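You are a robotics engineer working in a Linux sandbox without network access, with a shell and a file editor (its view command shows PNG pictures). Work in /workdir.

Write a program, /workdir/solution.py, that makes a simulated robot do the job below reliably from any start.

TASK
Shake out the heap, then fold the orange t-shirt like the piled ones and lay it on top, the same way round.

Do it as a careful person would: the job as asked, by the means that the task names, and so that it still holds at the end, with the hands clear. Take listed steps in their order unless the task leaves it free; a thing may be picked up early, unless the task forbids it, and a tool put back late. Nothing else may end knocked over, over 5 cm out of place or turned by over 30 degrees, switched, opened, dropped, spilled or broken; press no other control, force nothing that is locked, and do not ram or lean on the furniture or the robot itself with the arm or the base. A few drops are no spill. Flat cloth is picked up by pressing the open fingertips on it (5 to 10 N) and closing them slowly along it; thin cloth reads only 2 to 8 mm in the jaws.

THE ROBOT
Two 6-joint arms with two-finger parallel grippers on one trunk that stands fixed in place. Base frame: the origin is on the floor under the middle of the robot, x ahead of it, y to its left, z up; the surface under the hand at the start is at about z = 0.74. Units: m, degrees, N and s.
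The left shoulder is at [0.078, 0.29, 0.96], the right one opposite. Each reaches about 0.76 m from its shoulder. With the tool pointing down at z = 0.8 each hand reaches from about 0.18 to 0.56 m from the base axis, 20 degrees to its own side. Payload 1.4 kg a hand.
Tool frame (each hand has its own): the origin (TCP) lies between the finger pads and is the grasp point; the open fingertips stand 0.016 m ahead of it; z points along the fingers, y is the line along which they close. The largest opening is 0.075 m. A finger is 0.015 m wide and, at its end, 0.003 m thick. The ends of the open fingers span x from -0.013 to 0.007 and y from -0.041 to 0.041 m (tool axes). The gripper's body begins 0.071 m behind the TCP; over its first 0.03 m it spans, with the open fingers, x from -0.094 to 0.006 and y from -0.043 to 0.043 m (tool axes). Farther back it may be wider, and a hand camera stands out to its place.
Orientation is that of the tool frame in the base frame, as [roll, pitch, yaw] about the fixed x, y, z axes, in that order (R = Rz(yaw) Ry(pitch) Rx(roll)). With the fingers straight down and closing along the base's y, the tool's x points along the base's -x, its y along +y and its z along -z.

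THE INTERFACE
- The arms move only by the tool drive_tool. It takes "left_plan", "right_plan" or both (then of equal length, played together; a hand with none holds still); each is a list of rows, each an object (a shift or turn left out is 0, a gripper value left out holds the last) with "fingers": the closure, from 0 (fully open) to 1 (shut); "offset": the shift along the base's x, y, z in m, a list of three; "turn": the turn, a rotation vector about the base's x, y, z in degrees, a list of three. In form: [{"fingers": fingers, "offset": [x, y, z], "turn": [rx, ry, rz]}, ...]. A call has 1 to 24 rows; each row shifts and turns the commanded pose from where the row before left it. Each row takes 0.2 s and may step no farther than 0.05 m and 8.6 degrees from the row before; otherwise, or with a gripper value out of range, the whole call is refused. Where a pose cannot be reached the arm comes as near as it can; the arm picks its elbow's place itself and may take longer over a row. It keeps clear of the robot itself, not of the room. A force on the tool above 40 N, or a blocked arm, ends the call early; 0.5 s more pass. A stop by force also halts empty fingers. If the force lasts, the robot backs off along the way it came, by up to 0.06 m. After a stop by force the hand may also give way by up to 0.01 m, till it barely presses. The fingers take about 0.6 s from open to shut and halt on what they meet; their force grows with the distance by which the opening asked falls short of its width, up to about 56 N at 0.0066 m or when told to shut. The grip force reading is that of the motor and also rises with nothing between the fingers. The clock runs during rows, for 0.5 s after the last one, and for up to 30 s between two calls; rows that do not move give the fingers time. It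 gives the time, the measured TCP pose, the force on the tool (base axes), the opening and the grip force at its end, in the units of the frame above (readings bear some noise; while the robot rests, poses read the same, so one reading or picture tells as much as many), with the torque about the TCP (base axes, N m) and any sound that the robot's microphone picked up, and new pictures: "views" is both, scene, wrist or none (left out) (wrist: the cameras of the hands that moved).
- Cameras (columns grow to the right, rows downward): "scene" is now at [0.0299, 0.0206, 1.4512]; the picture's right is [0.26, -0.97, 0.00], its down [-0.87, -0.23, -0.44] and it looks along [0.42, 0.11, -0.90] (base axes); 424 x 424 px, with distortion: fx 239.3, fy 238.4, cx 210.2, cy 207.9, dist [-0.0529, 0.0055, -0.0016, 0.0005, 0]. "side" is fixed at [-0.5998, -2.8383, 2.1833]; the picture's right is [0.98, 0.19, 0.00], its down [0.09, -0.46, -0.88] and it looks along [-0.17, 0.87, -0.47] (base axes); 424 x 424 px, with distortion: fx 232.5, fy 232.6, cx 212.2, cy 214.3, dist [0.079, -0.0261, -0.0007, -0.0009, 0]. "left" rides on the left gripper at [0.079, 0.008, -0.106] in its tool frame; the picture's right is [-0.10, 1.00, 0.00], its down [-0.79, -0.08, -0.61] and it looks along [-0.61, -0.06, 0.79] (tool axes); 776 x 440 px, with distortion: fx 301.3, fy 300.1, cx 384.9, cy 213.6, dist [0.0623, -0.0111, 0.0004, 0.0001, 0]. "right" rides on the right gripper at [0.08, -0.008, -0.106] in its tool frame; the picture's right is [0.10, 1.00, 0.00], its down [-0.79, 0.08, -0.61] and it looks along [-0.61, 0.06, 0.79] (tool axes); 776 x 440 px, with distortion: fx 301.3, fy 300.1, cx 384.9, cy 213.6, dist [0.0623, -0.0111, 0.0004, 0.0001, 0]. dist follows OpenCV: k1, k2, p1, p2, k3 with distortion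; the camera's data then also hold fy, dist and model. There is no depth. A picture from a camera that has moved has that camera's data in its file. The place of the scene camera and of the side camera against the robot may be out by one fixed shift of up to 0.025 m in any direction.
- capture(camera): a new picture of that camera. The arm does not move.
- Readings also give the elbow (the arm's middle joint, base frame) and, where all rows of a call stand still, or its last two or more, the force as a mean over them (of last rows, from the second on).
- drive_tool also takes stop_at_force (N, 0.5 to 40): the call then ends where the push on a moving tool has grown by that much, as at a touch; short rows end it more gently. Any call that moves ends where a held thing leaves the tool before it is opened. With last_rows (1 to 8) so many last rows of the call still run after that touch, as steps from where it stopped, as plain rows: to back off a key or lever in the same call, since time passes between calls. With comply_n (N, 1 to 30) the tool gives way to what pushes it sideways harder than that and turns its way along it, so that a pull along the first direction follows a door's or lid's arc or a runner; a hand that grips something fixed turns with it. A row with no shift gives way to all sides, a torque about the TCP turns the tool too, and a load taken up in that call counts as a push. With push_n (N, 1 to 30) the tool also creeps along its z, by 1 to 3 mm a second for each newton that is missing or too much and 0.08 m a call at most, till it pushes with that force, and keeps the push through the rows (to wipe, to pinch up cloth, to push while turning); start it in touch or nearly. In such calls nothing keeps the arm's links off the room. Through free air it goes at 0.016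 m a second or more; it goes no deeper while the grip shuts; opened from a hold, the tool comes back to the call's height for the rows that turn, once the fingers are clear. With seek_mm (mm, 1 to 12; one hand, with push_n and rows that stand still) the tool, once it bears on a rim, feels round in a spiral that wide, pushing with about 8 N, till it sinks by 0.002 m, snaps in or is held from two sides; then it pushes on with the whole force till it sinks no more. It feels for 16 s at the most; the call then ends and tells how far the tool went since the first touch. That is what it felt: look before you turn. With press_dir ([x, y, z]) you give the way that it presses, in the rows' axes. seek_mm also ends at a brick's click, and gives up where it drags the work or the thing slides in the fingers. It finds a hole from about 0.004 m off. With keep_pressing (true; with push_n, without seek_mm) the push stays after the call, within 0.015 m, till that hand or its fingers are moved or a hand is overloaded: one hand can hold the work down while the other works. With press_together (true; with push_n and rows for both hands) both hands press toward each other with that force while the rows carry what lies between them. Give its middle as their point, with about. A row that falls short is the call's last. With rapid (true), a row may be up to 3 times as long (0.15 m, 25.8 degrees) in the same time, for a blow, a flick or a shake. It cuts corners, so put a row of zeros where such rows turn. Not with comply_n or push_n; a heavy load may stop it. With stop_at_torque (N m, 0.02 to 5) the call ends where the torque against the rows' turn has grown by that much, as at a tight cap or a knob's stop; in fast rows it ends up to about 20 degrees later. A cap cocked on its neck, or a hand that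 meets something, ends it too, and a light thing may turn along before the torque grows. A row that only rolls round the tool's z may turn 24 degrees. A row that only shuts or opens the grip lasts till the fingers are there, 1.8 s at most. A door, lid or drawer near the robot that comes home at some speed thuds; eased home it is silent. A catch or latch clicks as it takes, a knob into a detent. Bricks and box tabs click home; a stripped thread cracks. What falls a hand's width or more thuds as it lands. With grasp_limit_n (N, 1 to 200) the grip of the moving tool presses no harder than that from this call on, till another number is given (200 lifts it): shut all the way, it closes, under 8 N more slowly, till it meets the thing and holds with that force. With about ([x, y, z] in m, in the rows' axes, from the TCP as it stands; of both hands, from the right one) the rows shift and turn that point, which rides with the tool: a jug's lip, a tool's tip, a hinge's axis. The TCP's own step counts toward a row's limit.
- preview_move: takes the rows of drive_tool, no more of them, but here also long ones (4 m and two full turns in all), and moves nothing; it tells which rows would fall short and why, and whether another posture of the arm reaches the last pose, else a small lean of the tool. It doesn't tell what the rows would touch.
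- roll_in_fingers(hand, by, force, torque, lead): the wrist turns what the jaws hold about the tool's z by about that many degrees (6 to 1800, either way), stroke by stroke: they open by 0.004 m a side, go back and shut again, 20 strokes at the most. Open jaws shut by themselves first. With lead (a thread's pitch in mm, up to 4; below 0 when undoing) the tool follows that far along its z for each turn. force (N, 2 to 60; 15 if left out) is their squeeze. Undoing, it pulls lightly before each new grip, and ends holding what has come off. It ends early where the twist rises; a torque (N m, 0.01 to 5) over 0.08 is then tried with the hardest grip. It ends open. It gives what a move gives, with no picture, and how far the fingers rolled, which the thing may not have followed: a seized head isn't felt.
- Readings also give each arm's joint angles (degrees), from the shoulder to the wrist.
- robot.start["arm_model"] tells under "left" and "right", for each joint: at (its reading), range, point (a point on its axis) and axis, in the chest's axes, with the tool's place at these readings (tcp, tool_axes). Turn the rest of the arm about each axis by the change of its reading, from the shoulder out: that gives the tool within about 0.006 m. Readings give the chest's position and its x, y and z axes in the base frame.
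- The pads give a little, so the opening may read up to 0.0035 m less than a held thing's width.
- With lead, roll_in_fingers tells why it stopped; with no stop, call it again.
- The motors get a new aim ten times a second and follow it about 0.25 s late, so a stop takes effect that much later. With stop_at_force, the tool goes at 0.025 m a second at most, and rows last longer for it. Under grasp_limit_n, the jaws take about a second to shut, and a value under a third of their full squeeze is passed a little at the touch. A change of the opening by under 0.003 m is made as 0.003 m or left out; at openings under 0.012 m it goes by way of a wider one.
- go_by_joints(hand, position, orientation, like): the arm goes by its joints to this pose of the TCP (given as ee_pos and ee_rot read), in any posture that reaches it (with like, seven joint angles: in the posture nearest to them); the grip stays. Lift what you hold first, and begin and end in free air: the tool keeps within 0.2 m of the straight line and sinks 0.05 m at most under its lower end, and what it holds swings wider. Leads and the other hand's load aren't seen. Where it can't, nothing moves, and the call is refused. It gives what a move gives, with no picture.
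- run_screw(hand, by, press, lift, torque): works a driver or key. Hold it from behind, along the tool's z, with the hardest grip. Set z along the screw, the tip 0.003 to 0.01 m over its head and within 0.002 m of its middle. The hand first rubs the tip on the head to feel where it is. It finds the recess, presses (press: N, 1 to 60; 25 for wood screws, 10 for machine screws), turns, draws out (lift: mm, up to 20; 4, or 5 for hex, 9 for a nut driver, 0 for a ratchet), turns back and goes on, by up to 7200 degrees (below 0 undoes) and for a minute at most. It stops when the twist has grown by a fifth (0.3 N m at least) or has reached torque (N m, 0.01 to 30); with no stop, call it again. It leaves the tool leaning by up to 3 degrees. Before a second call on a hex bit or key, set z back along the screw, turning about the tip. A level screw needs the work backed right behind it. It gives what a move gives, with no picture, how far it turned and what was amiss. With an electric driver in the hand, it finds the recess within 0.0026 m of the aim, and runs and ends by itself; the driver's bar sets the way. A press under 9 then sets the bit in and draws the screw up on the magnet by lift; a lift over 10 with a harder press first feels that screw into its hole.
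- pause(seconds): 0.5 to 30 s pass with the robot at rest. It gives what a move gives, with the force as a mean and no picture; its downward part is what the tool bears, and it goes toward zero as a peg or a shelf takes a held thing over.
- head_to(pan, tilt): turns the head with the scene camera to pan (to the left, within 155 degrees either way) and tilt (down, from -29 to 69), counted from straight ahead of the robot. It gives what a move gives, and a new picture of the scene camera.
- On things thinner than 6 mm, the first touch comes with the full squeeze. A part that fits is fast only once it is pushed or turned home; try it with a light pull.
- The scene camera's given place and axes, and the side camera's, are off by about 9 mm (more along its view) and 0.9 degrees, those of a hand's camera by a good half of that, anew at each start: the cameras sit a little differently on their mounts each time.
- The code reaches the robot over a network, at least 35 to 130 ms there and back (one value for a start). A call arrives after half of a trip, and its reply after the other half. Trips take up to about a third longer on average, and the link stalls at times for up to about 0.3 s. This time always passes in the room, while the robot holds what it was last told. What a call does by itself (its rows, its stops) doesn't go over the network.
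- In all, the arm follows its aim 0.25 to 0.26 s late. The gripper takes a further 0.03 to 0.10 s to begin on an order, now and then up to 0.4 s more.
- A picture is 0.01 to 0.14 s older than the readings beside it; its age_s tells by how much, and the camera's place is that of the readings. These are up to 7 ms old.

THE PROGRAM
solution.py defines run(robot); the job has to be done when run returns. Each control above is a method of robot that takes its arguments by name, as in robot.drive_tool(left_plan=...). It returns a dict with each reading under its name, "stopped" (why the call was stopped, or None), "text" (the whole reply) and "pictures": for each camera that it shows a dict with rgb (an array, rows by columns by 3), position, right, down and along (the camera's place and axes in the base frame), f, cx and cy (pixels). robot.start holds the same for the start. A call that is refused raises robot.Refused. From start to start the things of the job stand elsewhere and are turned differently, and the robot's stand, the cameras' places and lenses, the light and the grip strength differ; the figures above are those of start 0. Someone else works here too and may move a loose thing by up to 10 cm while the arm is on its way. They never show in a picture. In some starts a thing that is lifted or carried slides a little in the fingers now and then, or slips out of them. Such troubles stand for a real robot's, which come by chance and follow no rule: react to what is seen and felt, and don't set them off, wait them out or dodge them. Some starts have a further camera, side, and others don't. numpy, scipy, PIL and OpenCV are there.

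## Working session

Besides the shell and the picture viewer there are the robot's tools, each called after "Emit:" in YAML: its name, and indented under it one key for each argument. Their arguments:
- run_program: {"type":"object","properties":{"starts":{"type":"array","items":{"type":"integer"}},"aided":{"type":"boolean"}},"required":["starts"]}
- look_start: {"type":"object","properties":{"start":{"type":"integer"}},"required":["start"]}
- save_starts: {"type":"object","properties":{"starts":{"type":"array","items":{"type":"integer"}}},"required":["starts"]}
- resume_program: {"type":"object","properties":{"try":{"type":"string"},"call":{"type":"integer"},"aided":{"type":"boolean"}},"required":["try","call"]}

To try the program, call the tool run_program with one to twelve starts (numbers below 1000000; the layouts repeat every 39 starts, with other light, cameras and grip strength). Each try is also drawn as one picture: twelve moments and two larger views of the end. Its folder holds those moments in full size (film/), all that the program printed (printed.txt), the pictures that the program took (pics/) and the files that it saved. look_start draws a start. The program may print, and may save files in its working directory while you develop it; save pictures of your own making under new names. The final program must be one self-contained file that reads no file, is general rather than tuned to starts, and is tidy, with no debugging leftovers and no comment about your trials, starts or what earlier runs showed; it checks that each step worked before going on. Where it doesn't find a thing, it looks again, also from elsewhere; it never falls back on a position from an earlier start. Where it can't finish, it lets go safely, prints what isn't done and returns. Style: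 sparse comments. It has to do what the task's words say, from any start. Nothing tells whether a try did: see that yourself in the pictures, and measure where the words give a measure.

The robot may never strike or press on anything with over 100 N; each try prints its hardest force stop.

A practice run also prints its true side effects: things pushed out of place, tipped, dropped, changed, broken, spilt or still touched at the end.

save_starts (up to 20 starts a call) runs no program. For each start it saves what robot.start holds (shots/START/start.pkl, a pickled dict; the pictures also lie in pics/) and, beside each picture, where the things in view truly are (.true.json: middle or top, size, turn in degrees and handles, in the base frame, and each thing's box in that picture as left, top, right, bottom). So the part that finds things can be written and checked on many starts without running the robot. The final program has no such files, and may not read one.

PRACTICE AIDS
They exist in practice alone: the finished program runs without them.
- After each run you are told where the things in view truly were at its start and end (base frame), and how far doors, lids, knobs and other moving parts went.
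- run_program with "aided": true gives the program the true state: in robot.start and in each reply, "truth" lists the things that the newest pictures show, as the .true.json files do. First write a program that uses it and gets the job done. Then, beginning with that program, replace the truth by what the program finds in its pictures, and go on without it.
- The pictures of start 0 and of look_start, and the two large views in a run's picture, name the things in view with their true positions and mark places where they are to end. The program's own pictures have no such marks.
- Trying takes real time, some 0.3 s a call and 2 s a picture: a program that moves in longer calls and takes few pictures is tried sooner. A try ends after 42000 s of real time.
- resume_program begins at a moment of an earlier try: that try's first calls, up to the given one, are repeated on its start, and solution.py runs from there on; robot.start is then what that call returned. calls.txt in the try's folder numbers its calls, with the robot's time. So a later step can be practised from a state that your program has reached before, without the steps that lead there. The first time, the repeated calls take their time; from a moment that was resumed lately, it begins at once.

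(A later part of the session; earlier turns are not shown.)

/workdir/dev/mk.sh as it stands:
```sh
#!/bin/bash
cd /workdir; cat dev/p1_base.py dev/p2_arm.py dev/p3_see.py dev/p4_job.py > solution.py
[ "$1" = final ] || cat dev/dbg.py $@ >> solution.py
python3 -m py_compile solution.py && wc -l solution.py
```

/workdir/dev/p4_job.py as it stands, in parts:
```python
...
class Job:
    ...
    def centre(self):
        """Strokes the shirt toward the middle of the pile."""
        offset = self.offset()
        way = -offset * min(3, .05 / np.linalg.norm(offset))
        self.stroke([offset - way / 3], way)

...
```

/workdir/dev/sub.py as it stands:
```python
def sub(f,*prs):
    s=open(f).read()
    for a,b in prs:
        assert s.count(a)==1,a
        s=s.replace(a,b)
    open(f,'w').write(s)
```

```bash
cd /workdir && python - <<'E'
exec(open('dev/sub.py').read())
sub('dev/p4_job.py',("way = -offset * min(3, .05 / np.linalg.norm(offset))","way = -offset * (1 + .021 / np.linalg.norm(offset))  # the arm and the cloth give before the shirt slides"))
E
sed -n 228,275p dev/p4_job.py; python dev/dry.py 0 8 2>&1 | tail -8; dev/mk.sh final; awk 'length>120' solution.py; wc -l solution.py; cp dev/p4_job.py dev/p4_076.py
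```

```text
        clear = UP * (.025 + 1.5 * self.shirt.rise)
        arms.travel(arms.arrange(shifted(parted(poses, .025), UP * .11)))
        ways, self.bias = [shifted(poses, clear + UP * .005)], dict.fromkeys(HANDS, np.zeros(3))
        for tries in range(3):
            arms.go(*ways, openings=[opening])
            arms.press(poses, force, views='wrist' if tries else 'both')
            if not tries and self.shirt.changed(self.bare_view()) > .06:
                raise Missed('the shirt does not lie where it was seen')
            better, right = {}, True
            for hand, pose in poses.items():
                aim, attitude = sunk(hand, pose, arms.pose(hand)[0][2] - .001)
                tip, true = self.standing(hand)
                self.bias[hand] = arms.pose(hand)[0] - tip
                miss = (places[hand] - tip)[:2]
                slope = np.cross(UP, true[:, 1]) * (np.degrees(true[2, 1]) - dips[hand] if dips else 0)
                right &= np.linalg.norm(miss) < .005 and np.linalg.norm(slope) < 2
                better[hand] = aim + vec(*miss, 0), turn(slope) @ attitude
            if right or tries == 2:
                return poses
            poses, ways = better, [shifted(arms.aim, clear), shifted(better, clear - UP * .007)]

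    def take(self, wish):
        """Pinches up the shirt at its edge with both hands, the outer fingers lower, and returns their poses."""
        poses = self.arms.arrange(wish, shifted(wish, UP * .04), level=True)
        middle, dip = GRID[self.shirt.mask].mean(0), 1.5 + self.misses
        dips = {hand: dip * np.sign((middle - tip)[:2] @ attitude[:2, 1]) for hand, (tip, attitude) in poses.items()}
        self.set_down({hand: (tip, attitude @ turn([dips[hand] * attitude[2, 2], 0, 0]))
                       for hand, (tip, attitude) in poses.items()}, PINCH_OPENING, 6 + self.misses, dips)
        self.arms.pinch(PINCH_OPENING)
        if not all(self.arms.holding(.0009)):
            raise Missed('the fingers got no hold of the shirt')
        return poses

    def straddle(self, wish, opening, *others, level=False):
        """Sets the lower fingertips of tilted jaws on the table at the wished places; the others are reached too."""
        fitted = self.arms.arrange(jaws(wish, opening), jaws(shifted(wish, UP * .04), opening), *others, level=level)
        poses = jaws({hand: (wish[hand][0], fitted[hand][1]) for hand in HANDS}, opening)
        return self.arms.grounded(self.set_down(poses, opening, 3), opening)

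    def slide(self, starts, ends):
        """Presses the fingertips on the cloth at the starts, and slides it to the ends."""
        arms = self.arms
        first, last = (arms.arrange({hand: (tip + UP * .003, reaching(hand, tip, 0)) for hand, tip in tips.items()})
                       for tips in (starts, ends))
        arms.travel(arms.arrange(shifted(first, UP * .1)))
        arms.go(shifted(first, UP * .03), openings=[.015])
        arms.press(first, 3)
        arms.go({hand: pressing(hand, vec(*tip[:2], arms.pose(hand)[0][2]), attitude, 3)
0 t 186 {}
8 t 188 {}
1360 solution.py
1360 solution.py
```

Emit:
run_program:
  starts: [663,664,665,666,667,668,669,670,671,672,673,674]

```text
start 663: the program ran to its end; ended at 249 s after 101 calls; force stops 0; side effects: none; picture: runs/076_start663/film.png
truly, at the start (base frame, m): orange baby t-shirt middle [0.484, 0.076, 0.742], its own corners (two of the hem, then the upper outer ends) [[0.283, 0.18, 0.742], [0.325, -0.085, 0.744], [0.602, -0.117, 0.743], [0.538, 0.296, 0.743]], the middle of its top edge [0.643, 0.1, 0.742], 100% lying open; folded teal t-shirt middle [0.426, -0.403, 0.794], turned -96.0 degrees; folded blue t-shirt middle [0.429, -0.406, 0.774], turned -96.0 degrees; folded cream t-shirt middle [0.426, -0.41, 0.754], turned -97.0 degrees; clothes tray middle [0.428, -0.403, 0.746], turned -96.0 degrees
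truly, at the end (base frame, m): orange baby t-shirt middle [0.426, -0.399, 0.818], its own corners (two of the hem, then the upper outer ends) [[0.477, -0.364, 0.811], [0.477, -0.442, 0.81], [0.456, -0.383, 0.824], [0.448, -0.409, 0.815]], the middle of its top edge [0.52, -0.412, 0.798], 31% lying open; folded teal t-shirt middle [0.426, -0.403, 0.794], turned -96.0 degrees; folded blue t-shirt middle [0.429, -0.406, 0.774], turned -96.0 degrees; folded cream t-shirt middle [0.426, -0.41, 0.754], turned -97.0 degrees; clothes tray middle [0.428, -0.403, 0.746], turned -96.0 degrees

start 664: the program ran to its end; ended at 259 s after 105 calls; force stops 0; side effects: none; picture: runs/076_start664/film.png
truly, at the start (base frame, m): orange baby t-shirt middle [0.498, 0.038, 0.742], its own corners (two of the hem, then the upper outer ends) [[0.31, 0.165, 0.742], [0.321, -0.104, 0.744], [0.594, -0.167, 0.743], [0.576, 0.251, 0.743]], the middle of its top edge [0.658, 0.045, 0.742], 100% lying open; folded teal t-shirt middle [0.431, -0.394, 0.794], turned -63.0 degrees; folded blue t-shirt middle [0.433, -0.39, 0.774], turned -63.0 degrees; folded cream t-shirt middle [0.432, -0.393, 0.754], turned -64.0 degrees; clothes tray middle [0.432, -0.393, 0.746], turned -63.0 degrees
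truly, at the end (base frame, m): orange baby t-shirt middle [0.436, -0.392, 0.817], its own corners (two of the hem, then the upper outer ends) [[0.468, -0.337, 0.819], [0.509, -0.421, 0.811], [0.466, -0.382, 0.813], [0.451, -0.363, 0.817]], the middle of its top edge [0.523, -0.368, 0.793], 30% lying open; folded teal t-shirt middle [0.431, -0.394, 0.794], turned -63.0 degrees; folded blue t-shirt middle [0.433, -0.39, 0.774], turned -63.0 degrees; folded cream t-shirt middle [0.432, -0.393, 0.754], turned -64.0 degrees; clothes tray middle [0.432, -0.393, 0.746], turned -63.0 degrees

start 665: the program ran to its end; ended at 264 s after 111 calls; force stops 0; side effects: none; picture: runs/076_start665/film.png
truly, at the start (base frame, m): orange baby t-shirt middle [0.505, 0.198, 0.742], its own corners (two of the hem, then the upper outer ends) [[0.307, 0.31, 0.742], [0.341, 0.043, 0.744], [0.617, 0.002, 0.743], [0.566, 0.417, 0.743]], the middle of its top edge [0.664, 0.218, 0.742], 100% lying open; folded teal t-shirt middle [0.42, -0.262, 0.794], turned -70.0 degrees; folded blue t-shirt middle [0.422, -0.254, 0.774], turned -70.0 degrees; folded cream t-shirt middle [0.421, -0.258, 0.754], turned -71.0 degrees; clothes tray middle [0.42, -0.261, 0.746], turned -71.0 degrees
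truly, at the end (base frame, m): orange baby t-shirt middle [0.429, -0.263, 0.817], its own corners (two of the hem, then the upper outer ends) [[0.488, -0.193, 0.809], [0.509, -0.318, 0.793], [0.46, -0.249, 0.825], [0.444, -0.245, 0.814]], the middle of its top edge [0.507, -0.244, 0.803], 30% lying open; folded teal t-shirt middle [0.42, -0.264, 0.794], turned -71.0 degrees

start 666: the program ran to its end; ended at 280 s after 115 calls; force stops 0; side effects: none; picture: runs/076_start666/film.png
truly, at the start (base frame, m): orange baby t-shirt middle [0.411, 0.136, 0.742], its own corners (two of the hem, then the upper outer ends) [[0.251, 0.295, 0.742], [0.212, 0.029, 0.744], [0.468, -0.084, 0.743], [0.528, 0.33, 0.743]], the middle of its top edge [0.571, 0.112, 0.742], 100% lying open; folded teal t-shirt middle [0.327, -0.293, 0.794], turned -93.0 degrees; folded blue t-shirt middle [0.33, -0.294, 0.774], turned -92.0 degrees; folded cream t-shirt middle [0.327, -0.298, 0.754], turned -93.0 degrees; clothes tray middle [0.328, -0.293, 0.746], turned -93.0 degrees
truly, at the end (base frame, m): orange baby t-shirt middle [0.32, -0.29, 0.82], its own corners (two of the hem, then the upper outer ends) [[0.384, -0.279, 0.81], [0.385, -0.325, 0.811], [0.329, -0.281, 0.831], [0.327, -0.271, 0.816]], the middle of its top edge [0.404, -0.297, 0.806], 27% lying open; folded teal t-shirt middle [0.327, -0.293, 0.794], turned -93.0 degrees; folded blue t-shirt middle [0.33, -0.294, 0.774], turned -92.0 degrees; folded cream t-shirt middle [0.327, -0.298, 0.754], turned -93.0 degrees; clothes tray middle [0.328, -0.293, 0.746], turned -93.0 degrees

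start 667: the program ran to its end; ended at 278 s after 109 calls; force stops 0; side effects: none; picture: runs/076_start667/film.png
truly, at the start (base frame, m): orange baby t-shirt middle [0.443, 0.144, 0.742], its own corners (two of the hem, then the upper outer ends) [[0.224, 0.199, 0.742], [0.327, -0.049, 0.744], [0.604, -0.015, 0.743], [0.444, 0.371, 0.743]], the middle of its top edge [0.592, 0.206, 0.742], 100% lying open; folded teal t-shirt middle [0.42, -0.256, 0.794], turned -77.0 degrees; folded blue t-shirt middle [0.424, -0.249, 0.774], turned -77.0 degrees; folded cream t-shirt middle [0.422, -0.252, 0.754], turned -78.0 degrees; clothes tray middle [0.421, -0.255, 0.746], turned -77.0 degrees
truly, at the end (base frame, m): orange baby t-shirt middle [0.42, -0.265, 0.817], its own corners (two of the hem, then the upper outer ends) [[0.467, -0.249, 0.811], [0.489, -0.336, 0.806], [0.444, -0.222, 0.828], [0.443, -0.276, 0.814]], the middle of its top edge [0.512, -0.236, 0.794], 31% lying open; folded teal t-shirt middle [0.42, -0.256, 0.794], turned -77.0 degrees

start 668: the program ran to its end; ended at 276 s after 115 calls; force stops 0; side effects: none; picture: runs/076_start668/film.png
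truly, at the start (base frame, m): orange baby t-shirt middle [0.421, 0.04, 0.742], its own corners (two of the hem, then the upper outer ends) [[0.236, 0.171, 0.742], [0.241, -0.098, 0.744], [0.512, -0.167, 0.743], [0.504, 0.251, 0.743]], the middle of its top edge [0.581, 0.043, 0.742], 100% lying open; folded teal t-shirt middle [0.394, -0.364, 0.794], turned -112.0 degrees; folded blue t-shirt middle [0.396, -0.371, 0.774], turned -112.0 degrees; folded cream t-shirt middle [0.392, -0.372, 0.754], turned -113.0 degrees; clothes tray middle [0.395, -0.363, 0.746], turned -112.0 degrees
truly, at the end (base frame, m): orange baby t-shirt middle [0.386, -0.368, 0.816], its own corners (two of the hem, then the upper outer ends) [[0.444, -0.379, 0.809], [0.409, -0.439, 0.81], [0.418, -0.364, 0.821], [0.41, -0.382, 0.809]], the middle of its top edge [0.485, -0.389, 0.803], 32% lying open; folded teal t-shirt middle [0.394, -0.364, 0.794], turned -112.0 degrees; folded blue t-shirt middle [0.396, -0.371, 0.774], turned -112.0 degrees; folded cream t-shirt middle [0.393, -0.372, 0.754], turned -113.0 degrees; clothes tray middle [0.395, -0.363, 0.746], turned -112.0 degrees

start 669: the program ran to its end; ended at 283 s after 110 calls; force stops 0; side effects: none; picture: runs/076_start669/film.png
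truly, at the start (base frame, m): orange baby t-shirt middle [0.439, 0.16, 0.742], its own corners (two of the hem, then the upper outer ends) [[0.285, 0.325, 0.742], [0.236, 0.06, 0.744], [0.488, -0.062, 0.743], [0.563, 0.349, 0.743]], the middle of its top edge [0.598, 0.131, 0.742], 100% lying open; folded teal t-shirt middle [0.344, -0.264, 0.794], turned -90.0 degrees; folded blue t-shirt middle [0.348, -0.263, 0.774], turned -90.0 degrees; folded cream t-shirt middle [0.344, -0.267, 0.754], turned -91.0 degrees; clothes tray middle [0.345, -0.263, 0.746], turned -90.0 degrees
truly, at the end (base frame, m): orange baby t-shirt middle [0.344, -0.266, 0.818], its own corners (two of the hem, then the upper outer ends) [[0.387, -0.241, 0.807], [0.389, -0.307, 0.818], [0.382, -0.242, 0.823], [0.359, -0.253, 0.813]], the middle of its top edge [0.44, -0.26, 0.789], 29% lying open; folded teal t-shirt middle [0.344, -0.264, 0.794], turned -90.0 degrees; folded blue t-shirt middle [0.348, -0.263, 0.774], turned -90.0 degrees; folded cream t-shirt middle [0.344, -0.267, 0.754], turned -91.0 degrees; clothes tray middle [0.345, -0.263, 0.746], turned -90.0 degrees

start 670: the program ran to its end; ended at 260 s after 106 calls; force stops 0; side effects: none; picture: runs/076_start670/film.png
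truly, at the start (base frame, m): orange baby t-shirt middle [0.445, 0.087, 0.742], its own corners (two of the hem, then the upper outer ends) [[0.227, 0.146, 0.742], [0.325, -0.104, 0.744], [0.603, -0.075, 0.743], [0.45, 0.314, 0.743]], the middle of its top edge [0.595, 0.146, 0.742], 100% lying open; folded teal t-shirt middle [0.385, -0.342, 0.794], turned -74.0 degrees; folded blue t-shirt middle [0.389, -0.335, 0.774], turned -74.0 degrees; folded cream t-shirt middle [0.387, -0.339, 0.754], turned -75.0 degrees; clothes tray middle [0.386, -0.341, 0.746], turned -75.0 degrees
truly, at the end (base frame, m): orange baby t-shirt middle [0.39, -0.337, 0.818], its own corners (two of the hem, then the upper outer ends) [[0.442, -0.282, 0.811], [0.465, -0.351, 0.822], [0.404, -0.326, 0.818], [0.386, -0.326, 0.811]], the middle of its top edge [0.477, -0.312, 0.797], 29% lying open; folded teal t-shirt middle [0.385, -0.342, 0.794], turned -74.0 degrees; folded blue t-shirt middle [0.389, -0.335, 0.774], turned -74.0 degrees; folded cream t-shirt middle [0.387, -0.339, 0.754], turned -75.0 degrees; clothes tray middle [0.386, -0.341, 0.746], turned -75.0 degrees

start 671: the program ran to its end; ended at 264 s after 105 calls; force stops 0; side effects: none; picture: runs/076_start671/film.png
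truly, at the start (base frame, m): orange baby t-shirt middle [0.48, 0.203, 0.742], its own corners (two of the hem, then the upper outer ends) [[0.283, 0.315, 0.742], [0.315, 0.048, 0.744], [0.592, 0.006, 0.743], [0.541, 0.421, 0.743]], the middle of its top edge [0.639, 0.223, 0.742], 100% lying open; folded teal t-shirt middle [0.404, -0.201, 0.794], turned -96.0 degrees; folded blue t-shirt middle [0.407, -0.205, 0.774], turned -96.0 degrees; folded cream t-shirt middle [0.404, -0.209, 0.754], turned -97.0 degrees; clothes tray middle [0.405, -0.201, 0.746], turned -96.0 degrees
truly, at the end (base frame, m): orange baby t-shirt middle [0.395, -0.208, 0.817], its own corners (two of the hem, then the upper outer ends) [[0.471, -0.176, 0.809], [0.42, -0.304, 0.786], [0.415, -0.208, 0.819], [0.442, -0.224, 0.805]], the middle of its top edge [0.492, -0.218, 0.802], 31% lying open

start 672: the program ran to its end; ended at 296 s after 117 calls; force stops 0; side effects: none; picture: runs/076_start672/film.png
truly, at the start (base frame, m): orange baby t-shirt middle [0.414, 0.087, 0.742], its own corners (two of the hem, then the upper outer ends) [[0.194, 0.138, 0.742], [0.301, -0.109, 0.744], [0.578, -0.07, 0.743], [0.412, 0.313, 0.743]], the middle of its top edge [0.562, 0.151, 0.742], 100% lying open; folded teal t-shirt middle [0.389, -0.307, 0.794], turned -104.0 degrees; folded blue t-shirt middle [0.391, -0.315, 0.774], turned -103.0 degrees; folded cream t-shirt middle [0.388, -0.317, 0.754], turned -105.0 degrees; clothes tray middle [0.39, -0.306, 0.746], turned -104.0 degrees
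truly, at the end (base frame, m): orange baby t-shirt middle [0.388, -0.313, 0.821], its own corners (two of the hem, then the upper outer ends) [[0.462, -0.286, 0.807], [0.436, -0.352, 0.809], [0.443, -0.283, 0.824], [0.381, -0.312, 0.814]], the middle of its top edge [0.479, -0.309, 0.804], 27% lying open; folded teal t-shirt middle [0.389, -0.307, 0.794], turned -104.0 degrees; folded blue t-shirt middle [0.391, -0.315, 0.774], turned -103.0 degrees; folded cream t-shirt middle [0.388, -0.317, 0.754], turned -105.0 degrees; clothes tray middle [0.39, -0.306, 0.746], turned -104.0 degrees
Not done: the shirt does not cover the pile

start 673: the program ran to its end; ended at 284 s after 113 calls; force stops 0; side effects: none; picture: runs/076_start673/film.png
truly, at the start (base frame, m): orange baby t-shirt middle [0.402, 0.195, 0.742], its own corners (two of the hem, then the upper outer ends) [[0.199, 0.295, 0.742], [0.248, 0.03, 0.744], [0.526, 0.005, 0.743], [0.451, 0.416, 0.743]], the middle of its top edge [0.561, 0.223, 0.742], 100% lying open; folded teal t-shirt middle [0.368, -0.249, 0.794], turned -89.0 degrees; folded blue t-shirt middle [0.373, -0.247, 0.774], turned -89.0 degrees; folded cream t-shirt middle [0.369, -0.251, 0.754], turned -90.0 degrees; clothes tray middle [0.369, -0.249, 0.746], turned -89.0 degrees
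truly, at the end (base frame, m): orange baby t-shirt middle [0.369, -0.249, 0.819], its own corners (two of the hem, then the upper outer ends) [[0.432, -0.202, 0.812], [0.391, -0.289, 0.809], [0.413, -0.259, 0.805], [0.399, -0.256, 0.805]], the middle of its top edge [0.458, -0.233, 0.804], 29% lying open; folded teal t-shirt middle [0.368, -0.249, 0.794], turned -89.0 degrees; folded blue t-shirt middle [0.373, -0.247, 0.774], turned -89.0 degrees; folded cream t-shirt middle [0.369, -0.251, 0.754], turned -90.0 degrees; clothes tray middle [0.369, -0.249, 0.746], turned -89.0 degrees

start 674: the program ran to its end; ended at 254 s after 105 calls; force stops 0; side effects: none; picture: runs/076_start674/film.png
truly, at the start (base frame, m): orange baby t-shirt middle [0.477, 0.036, 0.742], its own corners (two of the hem, then the upper outer ends) [[0.341, 0.217, 0.742], [0.265, -0.041, 0.744], [0.502, -0.189, 0.743], [0.621, 0.211, 0.743]], the middle of its top edge [0.632, -0.01, 0.742], 100% lying open; folded teal t-shirt middle [0.493, -0.383, 0.794], turned -81.0 degrees; folded blue t-shirt middle [0.497, -0.376, 0.774], turned -80.0 degrees
truly, at the end (base frame, m): orange baby t-shirt middle [0.492, -0.378, 0.819], its own corners (two of the hem, then the upper outer ends) [[0.541, -0.334, 0.812], [0.546, -0.418, 0.812], [0.506, -0.362, 0.824], [0.498, -0.346, 0.814]], the middle of its top edge [0.588, -0.37, 0.793], 30% lying open; folded teal t-shirt middle [0.493, -0.383, 0.794], turned -81.0 degrees; folded blue t-shirt middle [0.497, -0.376, 0.774], turned -80.0 degrees; folded cream t-shirt middle [0.495, -0.379, 0.754], turned -81.0 degrees; clothes tray middle [0.494, -0.382, 0.746], turned -81.0 degrees
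```

```bash
cd /workdir && cat dev/fin.py && python dev/fin.py 076 663 664 665 666 667 668 669 670 671 672 673 674
```

```text
# fin.py run starts... : end views of final-build runs
import sys,glob,json
exec(''.join(open('/workdir/dev/'+f).read() for f in ('p1_base.py','p2_arm.py','p3_see.py','p4_job.py')))
from PIL import Image
def load(f):
    p=json.load(open(f[:-4]+'.json')); p['rgb']=np.array(Image.open(f).convert('RGB')); return p
run=sys.argv[1]; tiles=[]
for s in sys.argv[2:]:
    d=f'/workdir/runs/{run}_start{s}'
    fs=sorted(glob.glob(d+'/pics/*_scene.png'))
    last=load(fs[-1]); v=View(last); v.rgb=last['rgb'].astype(np.float32)
    pile=None
    for f in fs[1:-2][::-1]:
        p=load(f)
        if np.allclose(p['along'],last['along'],atol=.01):
            w=View(p,colour_cast(last)); q=find_pile(w)
            if q and overlap(biggest(w.cover(TEAL,PILE_TOP-.01)>0),drawn(FOLDED,q))>.88: pile=q; break
    if pile is None: pile=find_pile(View(load(fs[2])))
    w=View(last,colour_cast(last)); m=binary_fill_holes(island((w.cover(ORANGE,PILE_TOP+.006)>0)&(w.cover(ORANGE,PILE_TOP+.016)>0))); c=pile.local(GRID[m])[:,:2]*1e3
    lo,hi=np.percentile(c,[.2,99.8],axis=0); st=find_star(w,pile); rect=cv2.minAreaRect(c.astype(np.float32))
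    print('%4s beyond near %3.0f far %3.0f right %3.0f left %3.0f | size %3.0f x %3.0f (176 x 158) fill %.2f turn %3.0f star %s'%(s,-87-lo[0],hi[0]-89,-79-lo[1],hi[1]-79,*(hi-lo),m.sum()*4/np.prod(hi-lo),(rect[2]+45)%90-45,None if st is None else (st*1e3).round()),open(d+'/printed.txt').read().replace('\n','; '))
    n=320; r=.13
    a,b=np.meshgrid(np.linspace(r,-r,n),np.linspace(r,-r,n),indexing='ij')
    px=v.project(pile.world(np.dstack([a,b,0*a+.815]))).astype(np.float32)
    im=np.clip(cv2.remap(v.rgb,px,None,cv2.INTER_CUBIC),0,255).astype(np.uint8)
    cv2.polylines(im,[np.round((r-FOLDED[:,::-1])/(2*r)*(n-1)).astype(np.int32)],True,(0,255,255),1)
    t=im; cv2.putText(t,s,(4,20),0,.7,(255,255,0),2); tiles.append(t)
while len(tiles)%4: tiles.append(tiles[0]*0)
Image.fromarray(np.vstack([np.hstack(tiles[i:i+4]) for i in range(0,len(tiles),4)])).save('/workdir/m.png')
 663 beyond near  -8 far   6 right   2 left   5 | size 174 x 165 (176 x 158) fill 0.93 turn   2 star [-14.  -3.] 
 664 beyond near  -9 far   2 right   9 left   2 | size 169 x 169 (176 x 158) fill 0.91 turn   0 star [-13.  -5.] 
 665 beyond near -14 far   3 right  11 left   9 | size 165 x 178 (176 x 158) fill 0.86 turn  -5 star [-25.   3.] 
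 666 beyond near  -1 far -11 right  -1 left  -6 | size 164 x 152 (176 x 158) fill 0.91 turn  -1 star [-34.   3.] 
 667 beyond near  -4 far  -1 right   5 left  -6 | size 171 x 157 (176 x 158) fill 0.89 turn   1 star [-16.  -4.] 
 668 beyond near  -2 far   1 right  13 left   9 | size 175 x 180 (176 x 158) fill 0.89 turn   1 star [-15.   1.] 
 669 beyond near  -9 far  -2 right   1 left  11 | size 165 x 169 (176 x 158) fill 0.89 turn   2 star [-10.   6.] 
 670 beyond near -12 far   6 right   0 left   1 | size 170 x 159 (176 x 158) fill 0.90 turn   4 star [-15.  -2.] 
 671 beyond near  -0 far  -5 right   8 left   0 | size 171 x 166 (176 x 158) fill 0.91 turn   5 star [-28.  -3.] 
 672 beyond near -10 far  -6 right   2 left   0 | size 160 x 160 (176 x 158) fill 0.82 turn   3 star [-18.   8.] Not done: the shirt does not cover the pile; 
 673 beyond near -10 far   6 right   1 left   9 | size 172 x 169 (176 x 158) fill 0.83 turn   8 star [-18.  -1.] 
 674 beyond near -10 far   1 right   4 left   2 | size 167 x 164 (176 x 158) fill 0.89 turn  -3 star [-14.  -1.] 
```

View /workdir/m.png

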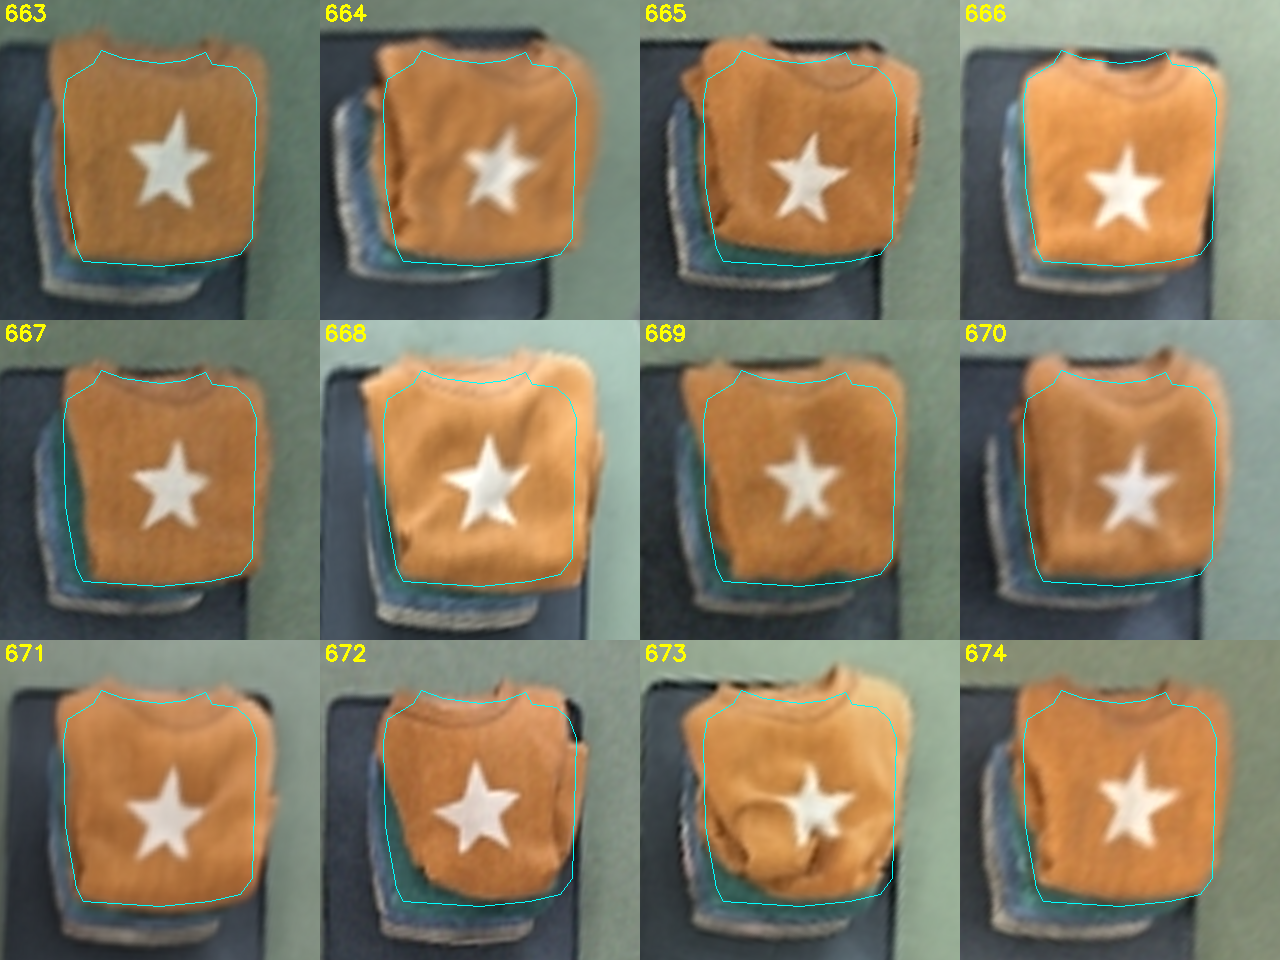

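```bash
cd /workdir && cat dev/two.py dev/sq.py dev/sq2.py; for s in 671 672 673; do ls runs/076_start$s/pics/*.png | sed 's/.*\///' | tr '\n' ' '; echo; done; python dev/sq2.py 076_start671 076_start672 076_start673
```

```text
import sys,glob,json
exec(open('/workdir/solution.py').read())
from PIL import Image
def load(f):
    p=json.load(open(f[:-4]+'.json')); p['rgb']=np.array(Image.open(f).convert('RGB')); return p
rows=[]
for d in sys.argv[1:]:
    fs=sorted(glob.glob(f'/workdir/runs/{d}/pics/*_scene.png')); k0=int(fs[-3][-13:-10]); pk=[f for f in sorted(glob.glob(f'/workdir/runs/{d}/pics/*_right.png')) if int(f[-13:-10])>k0]
    ims=[]; p=load(fs[-5]); v=View(p,colour_cast(p)); pile=find_pile(v); c=GRID[Shirt(v).mask].mean(0)
    for f,fr,z in((fs[-5],Frame(*c[:2],0),.757),(fs[-2],pile,.815),(fs[-1],pile,.815)):
        p=load(f); v=View(p); a,b=np.meshgrid(np.linspace(.13,-.13,260),np.linspace(.13,-.13,260),indexing='ij')
        ims.append(cv2.remap(p['rgb'],v.project(fr.world(np.dstack([a,b,0*a+z]))).astype(np.float32),None,cv2.INTER_CUBIC))
    P=[cv2.resize(load(f)['rgb'][:,60:716],(388,260)) for f in pk[-2:]]; P=[P[0]*0]*(2-len(P))+P
    rows.append(np.hstack(ims[:1]+P+ims[1:]))
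Image.fromarray(np.vstack(rows)).save('/workdir/m.png')
# sq.py dir first last: rectified scene pictures of a final-build run
import sys,glob,json
exec(''.join(open('/workdir/dev/'+f).read() for f in ('p1_base.py','p2_arm.py','p3_see.py','p4_job.py')))
from PIL import Image
def load(f):
    p=json.load(open(f[:-4]+'.json')); p['rgb']=np.array(Image.open(f).convert('RGB')); return p
tiles=[]
for a in sys.argv[1:]:
    d,lo,hi=a.split(':')
    for f in sorted(glob.glob('/workdir/runs/'+d+'/pics/*_scene.png')):
        k=int(f.split('/')[-1][:3])
        if not int(lo)<=k<=int(hi): continue
        p=load(f); v=View(p); n=260
        x,y=np.meshgrid(np.linspace(.72,.24,n),np.linspace(.32,-.16,n)+float(__import__("os").environ.get("Y",0)),indexing='ij')
        im=cv2.remap(p['rgb'],v.project(np.dstack([x,y,0*x+.755])).astype(np.float32),None,cv2.INTER_CUBIC)
        cv2.putText(im,d[9:]+':%d'%k,(4,16),0,.5,(255,255,0),1); tiles.append(im)
    while len(tiles)%6: tiles.append(tiles[0]*0)
Image.fromarray(np.vstack([np.hstack(tiles[i:i+6]) for i in range(0,len(tiles),6)])).save('/workdir/m.png')
# last bare pictures of final-build runs
import sys,glob,json,os
exec(open('/workdir/solution.py').read())
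from PIL import Image
def load(f):
    p=json.load(open(f[:-4]+'.json')); p['rgb']=np.array(Image.open(f).convert('RGB')); return p
tiles=[]; N=int(os.environ.get('N',12))
for d in sys.argv[1:]:
    for f in sorted(glob.glob('/workdir/runs/'+d+'/pics/*_scene.png'))[-2-N:-2]:
        k=int(f.split('/')[-1][:3]); p=load(f); v=View(p); n=260
        x,y=np.meshgrid(np.linspace(.7,.24,n),np.linspace(.36,-.1,n),indexing='ij')
        im=cv2.remap(p['rgb'],v.project(np.dstack([x,y,0*x+.755])).astype(np.float32),None,cv2.INTER_CUBIC)
        cv2.putText(im,d[9:]+':%d'%k,(4,16),0,.5,(255,255,0),1); tiles.append(im)
Image.fromarray(np.vstack([np.hstack(tiles[i:i+6]) for i in range(0,len(tiles),6)])).save('/workdir/m.png')
000_left.png 000_right.png 000_scene.png 000_side.png 002_scene.png 003_left.png 003_right.png 007_scene.png 011_left.png 011_right.png 011_scene.png 013_left.png 013_right.png 026_scene.png 036_scene.png 040_left.png 040_right.png 040_scene.png 042_left.png 042_right.png 045_left.png 045_right.png 048_scene.png 053_scene.png 057_left.png 057_right.png 057_scene.png 059_left.png 059_right.png 062_scene.png 063_scene.png 064_scene.png 069_scene.png 072_left.png 072_right.png 072_scene.png 074_left.png 074_right.png 076_left.png 076_right.png 089_scene.png 092_left.png 092_right.png 092_scene.png 094_left.png 094_right.png 097_scene.png 100_left.png 100_right.png 105_left.png 105_right.png 113_scene.png 127_scene.png 
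000_left.png 000_right.png 000_scene.png 000_side.png 002_scene.png 003_left.png 003_right.png 007_scene.png 018_scene.png 022_left.png 022_right.png 022_scene.png 024_left.png 024_right.png 037_scene.png 047_scene.png 051_left.png 051_right.png 051_scene.png 053_left.png 053_right.png 056_left.png 056_right.png 059_scene.png 060_scene.png 061_scene.png 066_scene.png 070_left.png 070_right.png 070_scene.png 072_left.png 072_right.png 074_left.png 074_right.png 077_scene.png 081_scene.png 084_left.png 084_right.png 084_scene.png 086_left.png 086_right.png 098_scene.png 101_left.png 101_right.png 101_scene.png 103_left.png 103_right.png 106_scene.png 109_left.png 109_right.png 114_left.png 114_right.png 119_left.png 119_right.png 127_scene.png 141_scene.png 
000_left.png 000_right.png 000_scene.png 000_side.png 002_scene.png 003_left.png 003_right.png 007_scene.png 017_scene.png 021_left.png 021_right.png 021_scene.png 022_left.png 022_right.png 022_scene.png 024_left.png 024_right.png 027_left.png 027_right.png 040_scene.png 050_scene.png 054_left.png 054_right.png 054_scene.png 056_left.png 056_right.png 059_left.png 059_right.png 062_scene.png 067_scene.png 071_left.png 071_right.png 071_scene.png 073_left.png 073_right.png 076_scene.png 077_scene.png 078_scene.png 082_scene.png 085_left.png 085_right.png 085_scene.png 087_left.png 087_right.png 089_left.png 089_right.png 101_scene.png 104_left.png 104_right.png 104_scene.png 107_scene.png 110_left.png 110_right.png 115_left.png 115_right.png 123_scene.png 137_scene.png 
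```

View /workdir/m.png

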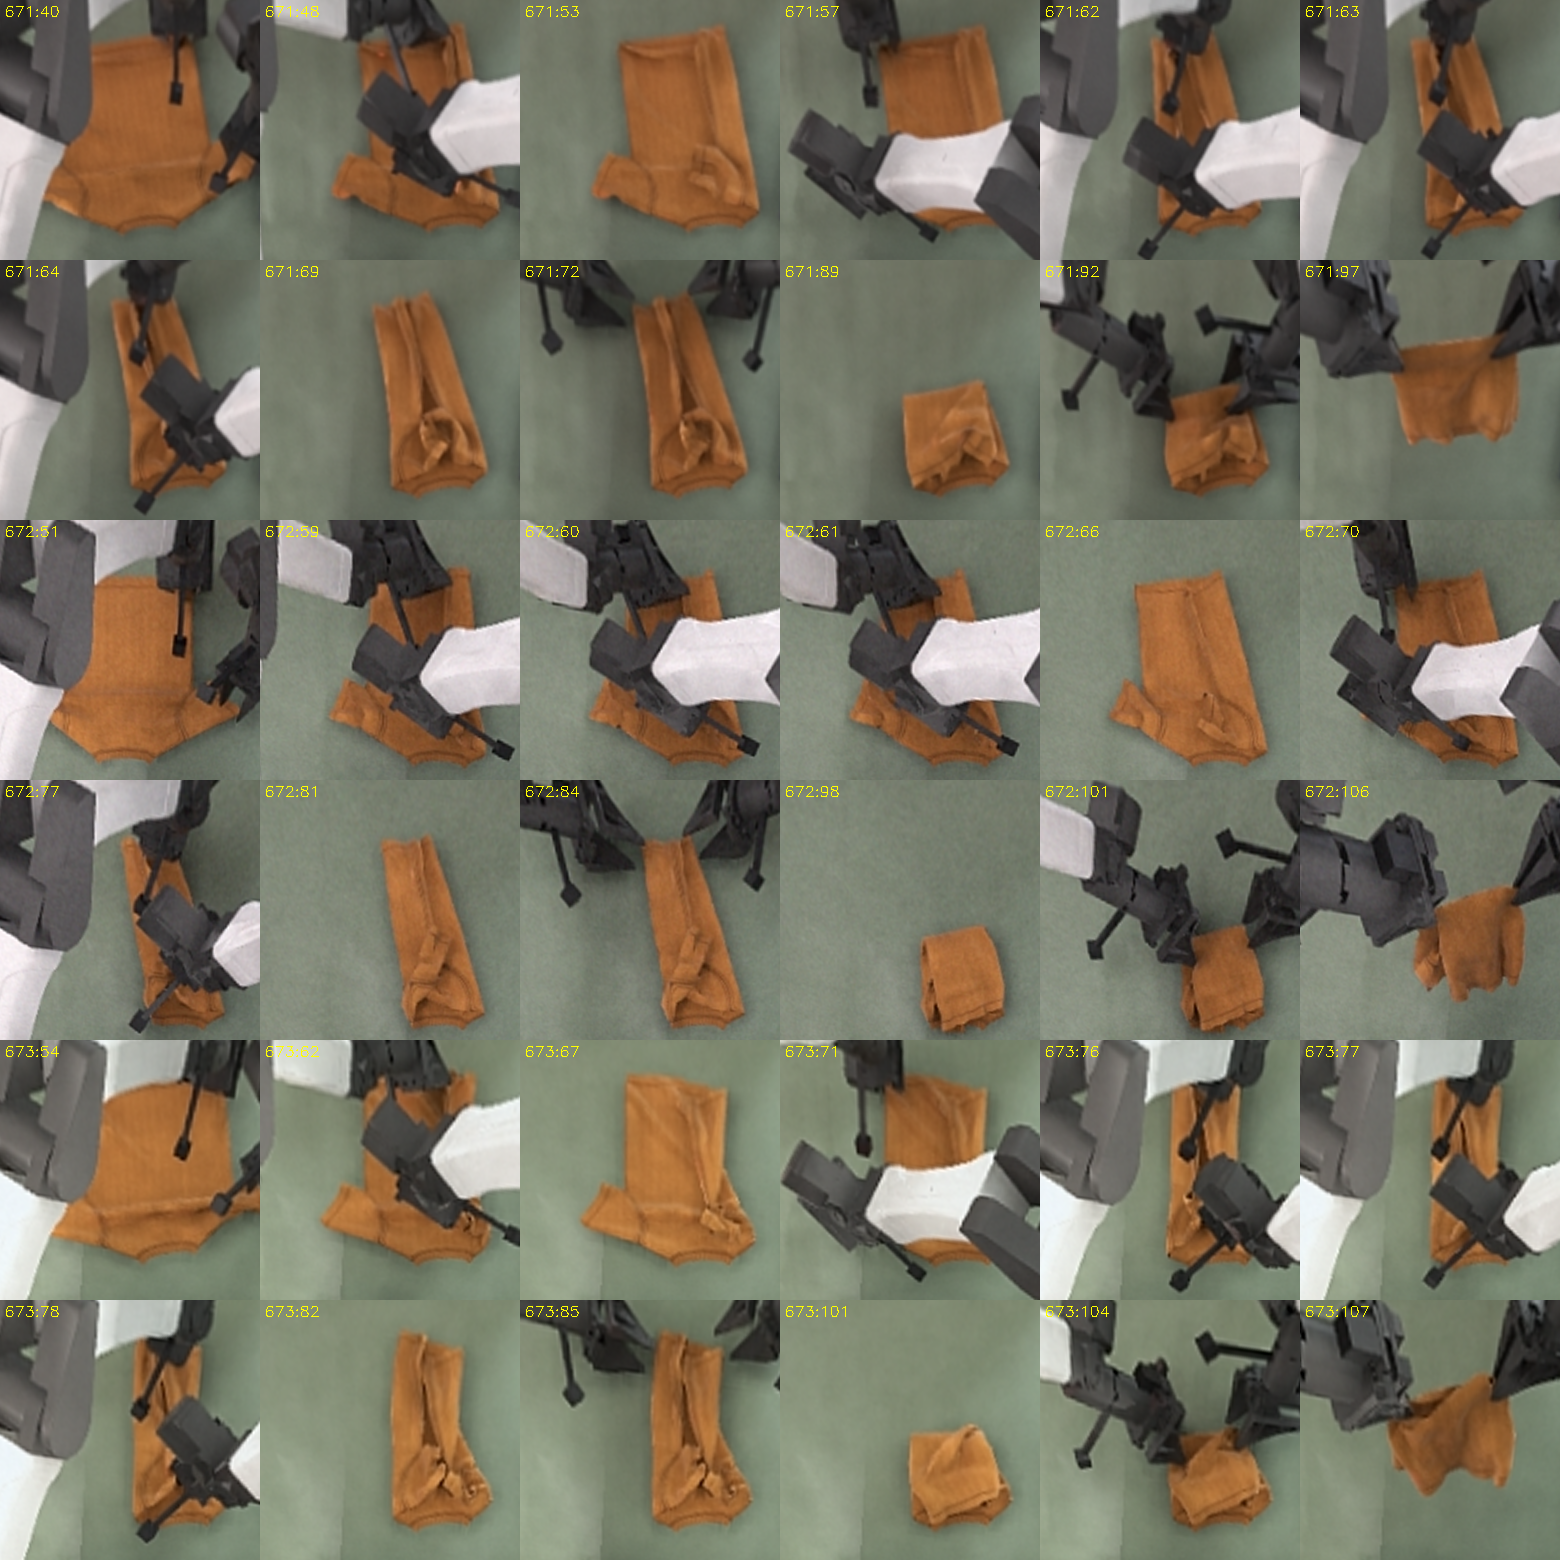

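```bash
cd /workdir && cat dev/fs1.py; ls dev; ls runs/076_start672; sed -n 40,62p runs/076_start672/calls.txt | cut -c1-260
```

```text
import sys,glob,json,pickle
exec(open('/workdir/solution.py').read())
from PIL import Image
from multiprocessing import Pool
def load(f):
    p=json.load(open(f[:-4]+'.json')); p['rgb']=np.array(Image.open(f).convert('RGB')); return p
def one(d):
  try:
    fs=[f for f in sorted(glob.glob(d+'/pics/*_scene.png'))[2:] if not glob.glob(f.replace('scene','left'))]
    S={}; ang=5; j=Job.__new__(Job); j.pile=None; held={}
    for f in fs:
        p=load(f); v=View(p,colour_cast(p)); sh=Shirt(v)
        if j.pile is None: j.pile=find_pile(v)
        dark=(v.sample(GRID[120:280,300:420]+UP*.75).max(-1)<60).mean()+(v.sample(GRID[120:280,300:420]+UP*.75).min(-1)>235).mean()
        if sh.area<.01: continue
        try: st=sh.state(ang)
        except Exception: continue
        if st==FACE_DOWN and ONE_SIDE_IN not in S and overlap(sh.mask,drawn(BACK,sh.face_down()))>.85: S[st]=sh; ang=sh.face_down().angle
        elif st==ONE_SIDE_IN and FACE_DOWN in S and STRIP not in S: S[st]=sh
        elif st==STRIP and ONE_SIDE_IN in S and STRIP not in S: S[st]=sh
    A,B,C=S[FACE_DOWN],S[ONE_SIDE_IN],S[STRIP]; b0=A.face_down(); rim=j.tray_rim()
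    sh1=max(b0.y-max(rim+.15,np.clip(rim+.19,.055,.07)),0); goal=b0.moved(0,-sh1); spot=A.shoulder(b0,-1,.2,INSET)
    lift=np.interp(goal(*spot)[1]-rim,(-.04,-.01),(.06,0)); b1=B.half_folded(b0.angle)
    r=dict(name=d.split('/')[-1].replace('_start','/'),sh1=sh1,lift=lift,os=-goal.local(b1(-.08,0))[1],oh=-goal.local(b1(.2,0))[1],cs=-B.edge(b1,-.08,-1),cm=-B.edge(b1,.05,-1),ch=-B.edge(b1,.18,-1),x=b0.x,spot=-spot[1])
    lack=np.clip(B.edge(b1,.18,-1)+CREASE_AT_HEM-.003,0,.01); b2=b1.moved(-.08,0,np.degrees(lack/.26)).moved(.08); sh2=max(rim+.165-b2(-.08,0)[1],0)
    r.update(sh2=sh2,os2=C.edge(b2,-.07,-1)-B.edge(b2,-.07,-1)-sh2,oh2=C.edge(b2,.16,-1)-B.edge(b2,.16,-1)-sh2,ws=C.edge(b2,-.07,1)-C.edge(b2,-.07,-1),wm=C.edge(b2,.05,1)-C.edge(b2,.05,-1),wh=C.edge(b2,.16,1)-C.edge(b2,.16,-1),y=b1.y,da=C.reach(b2,sh2,-1)-B.reach(b2,0,-1))
    return r
  except Exception as e: print(d,repr(e))
if __name__=='__main__':
  with Pool(4) as p: R=[r for r in p.map(one,sys.argv[1:]) if r]
  pickle.dump(R,open('/tmp/fs1.pkl','wb'))
  ks=[k for k in R[0] if k!='name']; print(' '*8,*('%4s'%k for k in ks))
  for r in sorted(R,key=lambda r:-r['sh2']-r['lift']-.1*r['sh1'])[:44]: print('%8s'%r['name'],*('%4.0f'%(r[k]*1e3) for k in ks))
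  Q=[r for r in R if r['lift']==0 and r['sh2']==0]; print('rest',len(Q),*('%4.0f'%(np.mean([r[k] for r in Q])*1e3) for k in ks)); print('sd     ',*('%4.0f'%(np.std([r[k] for r in Q])*1e3) for k in ks))
ac.py
an.py
bk.sh
ck.py
cl.py
co.py
col.py
cr.py
cs.py
dbg.py
dr.py
dry.py
dry2.py
dry3.py
dry4.py
e1.py
e10.py
e11.py
e12.py
e13.py
e2.py
e3.py
e4.py
e5.py
e6.py
e7.py
e8.py
e9.py
ee.py
en.py
ep.py
ev.py
fd.py
fin.py
fitc.py
fitc2.py
fitk.py
fl.py
fo.py
fr.py
fs.py
fs1.py
fs2.py
fs3.py
fs4.py
fw.py
ga.py
gg.py
gp.py
gq.py
grips.npy
gv.py
hb.py
hc.py
hg.py
hm.py
js.py
kin.py
l1.py
la.py
ld.py
le.py
le2.py
le3.py
lib0.py
lib1.py
lib2.py
lw.py
lw2.py
ly.py
mk.sh
mkt.py
mont.py
mp.py
oc.py
p1_base.py
p2_035.py
p2_040.py
p2_042.py
p2_047.py
p2_048.py
p2_049.py
p2_050.py
p2_051.py
p2_052.py
p2_054.py
p2_058.py
p2_059.py
p2_060.py
p2_061.py
p2_062.py
p2_063.py
p2_064.py
p2_065.py
p2_066.py
p2_068.py
p2_069.py
p2_070.py
p2_arm.py
p2_old.py
p3_035.py
p3_040.py
p3_047.py
p3_048.py
p3_049.py
p3_050.py
p3_051.py
p3_052.py
p3_054.py
p3_058.py
p3_059.py
p3_060.py
p3_061.py
p3_062.py
p3_063.py
p3_064.py
p3_065.py
p3_066.py
p3_068.py
p3_069.py
p3_070.py
p3_old.py
p3_see.py
p4_023.py
p4_035.py
p4_038.py
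p4_040.py
p4_042.py
p4_043.py
p4_044.py
p4_047.py
p4_048.py
p4_049.py
p4_050.py
p4_051.py
p4_052.py
p4_054.py
p4_058.py
p4_059.py
p4_060.py
p4_061.py
p4_062.py
p4_063.py
p4_064.py
p4_065.py
p4_066.py
p4_068.py
p4_069.py
p4_070.py
p4_071.py
p4_072.py
p4_076.py
p4_hang.py
p4_job.py
p4_old.py
pk.sh
pk10.py
pk11.py
pk12.py
pk13.py
pk14.py
pk15.py
pk16.py
pk2.py
pk3.py
pk4.py
pk5.py
pk6.py
pk7.py
pk8.py
pk9.py
pkl.py
pl.py
pp.py
probe.py
ps.py
reach.py
reach2.py
reach3.py
rf.py
rg.py
rg2.py
rg3.py
rg4.py
rg5.py
rs.py
sc.py
sd.py
seq.py
sm.py
sp.py
sq.py
sq2.py
st.py
sub.py
sv.py
sw.py
sz.py
t1.py
t2.py
t3.py
t4.py
t477.py
t497.py
t5.py
t_stroke.py
tops.py
tpl.py
tv.py
two.py
v.py
vis.py
wd.py
wfit.py
wp.py
wv.py
x.py
x_037.py
x_wide.py
calls.txt
film
film.png
pics
printed.txt
solution.py
40 104.9 s drive_tool
41 106.1 s drive_tool
42 109.9 s drive_tool
43 112.8 s drive_tool
44 119.2 s drive_tool
45 120.8 s drive_tool
46 122.1 s drive_tool
47 123.3 s drive_tool
48 125.5 s drive_tool
49 129.7 s drive_tool
50 129.8 s capture
51 135.6 s drive_tool
52 136.9 s drive_tool
53 141.5 s drive_tool
54 142.9 s drive_tool
55 147.1 s drive_tool
56 148.2 s drive_tool
57 152.4 s drive_tool
58 154.8 s drive_tool
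59 159.8 s drive_tool
60 161.1 s drive_tool
61 163.2 s drive_tool
62 167.2 s drive_tool
```

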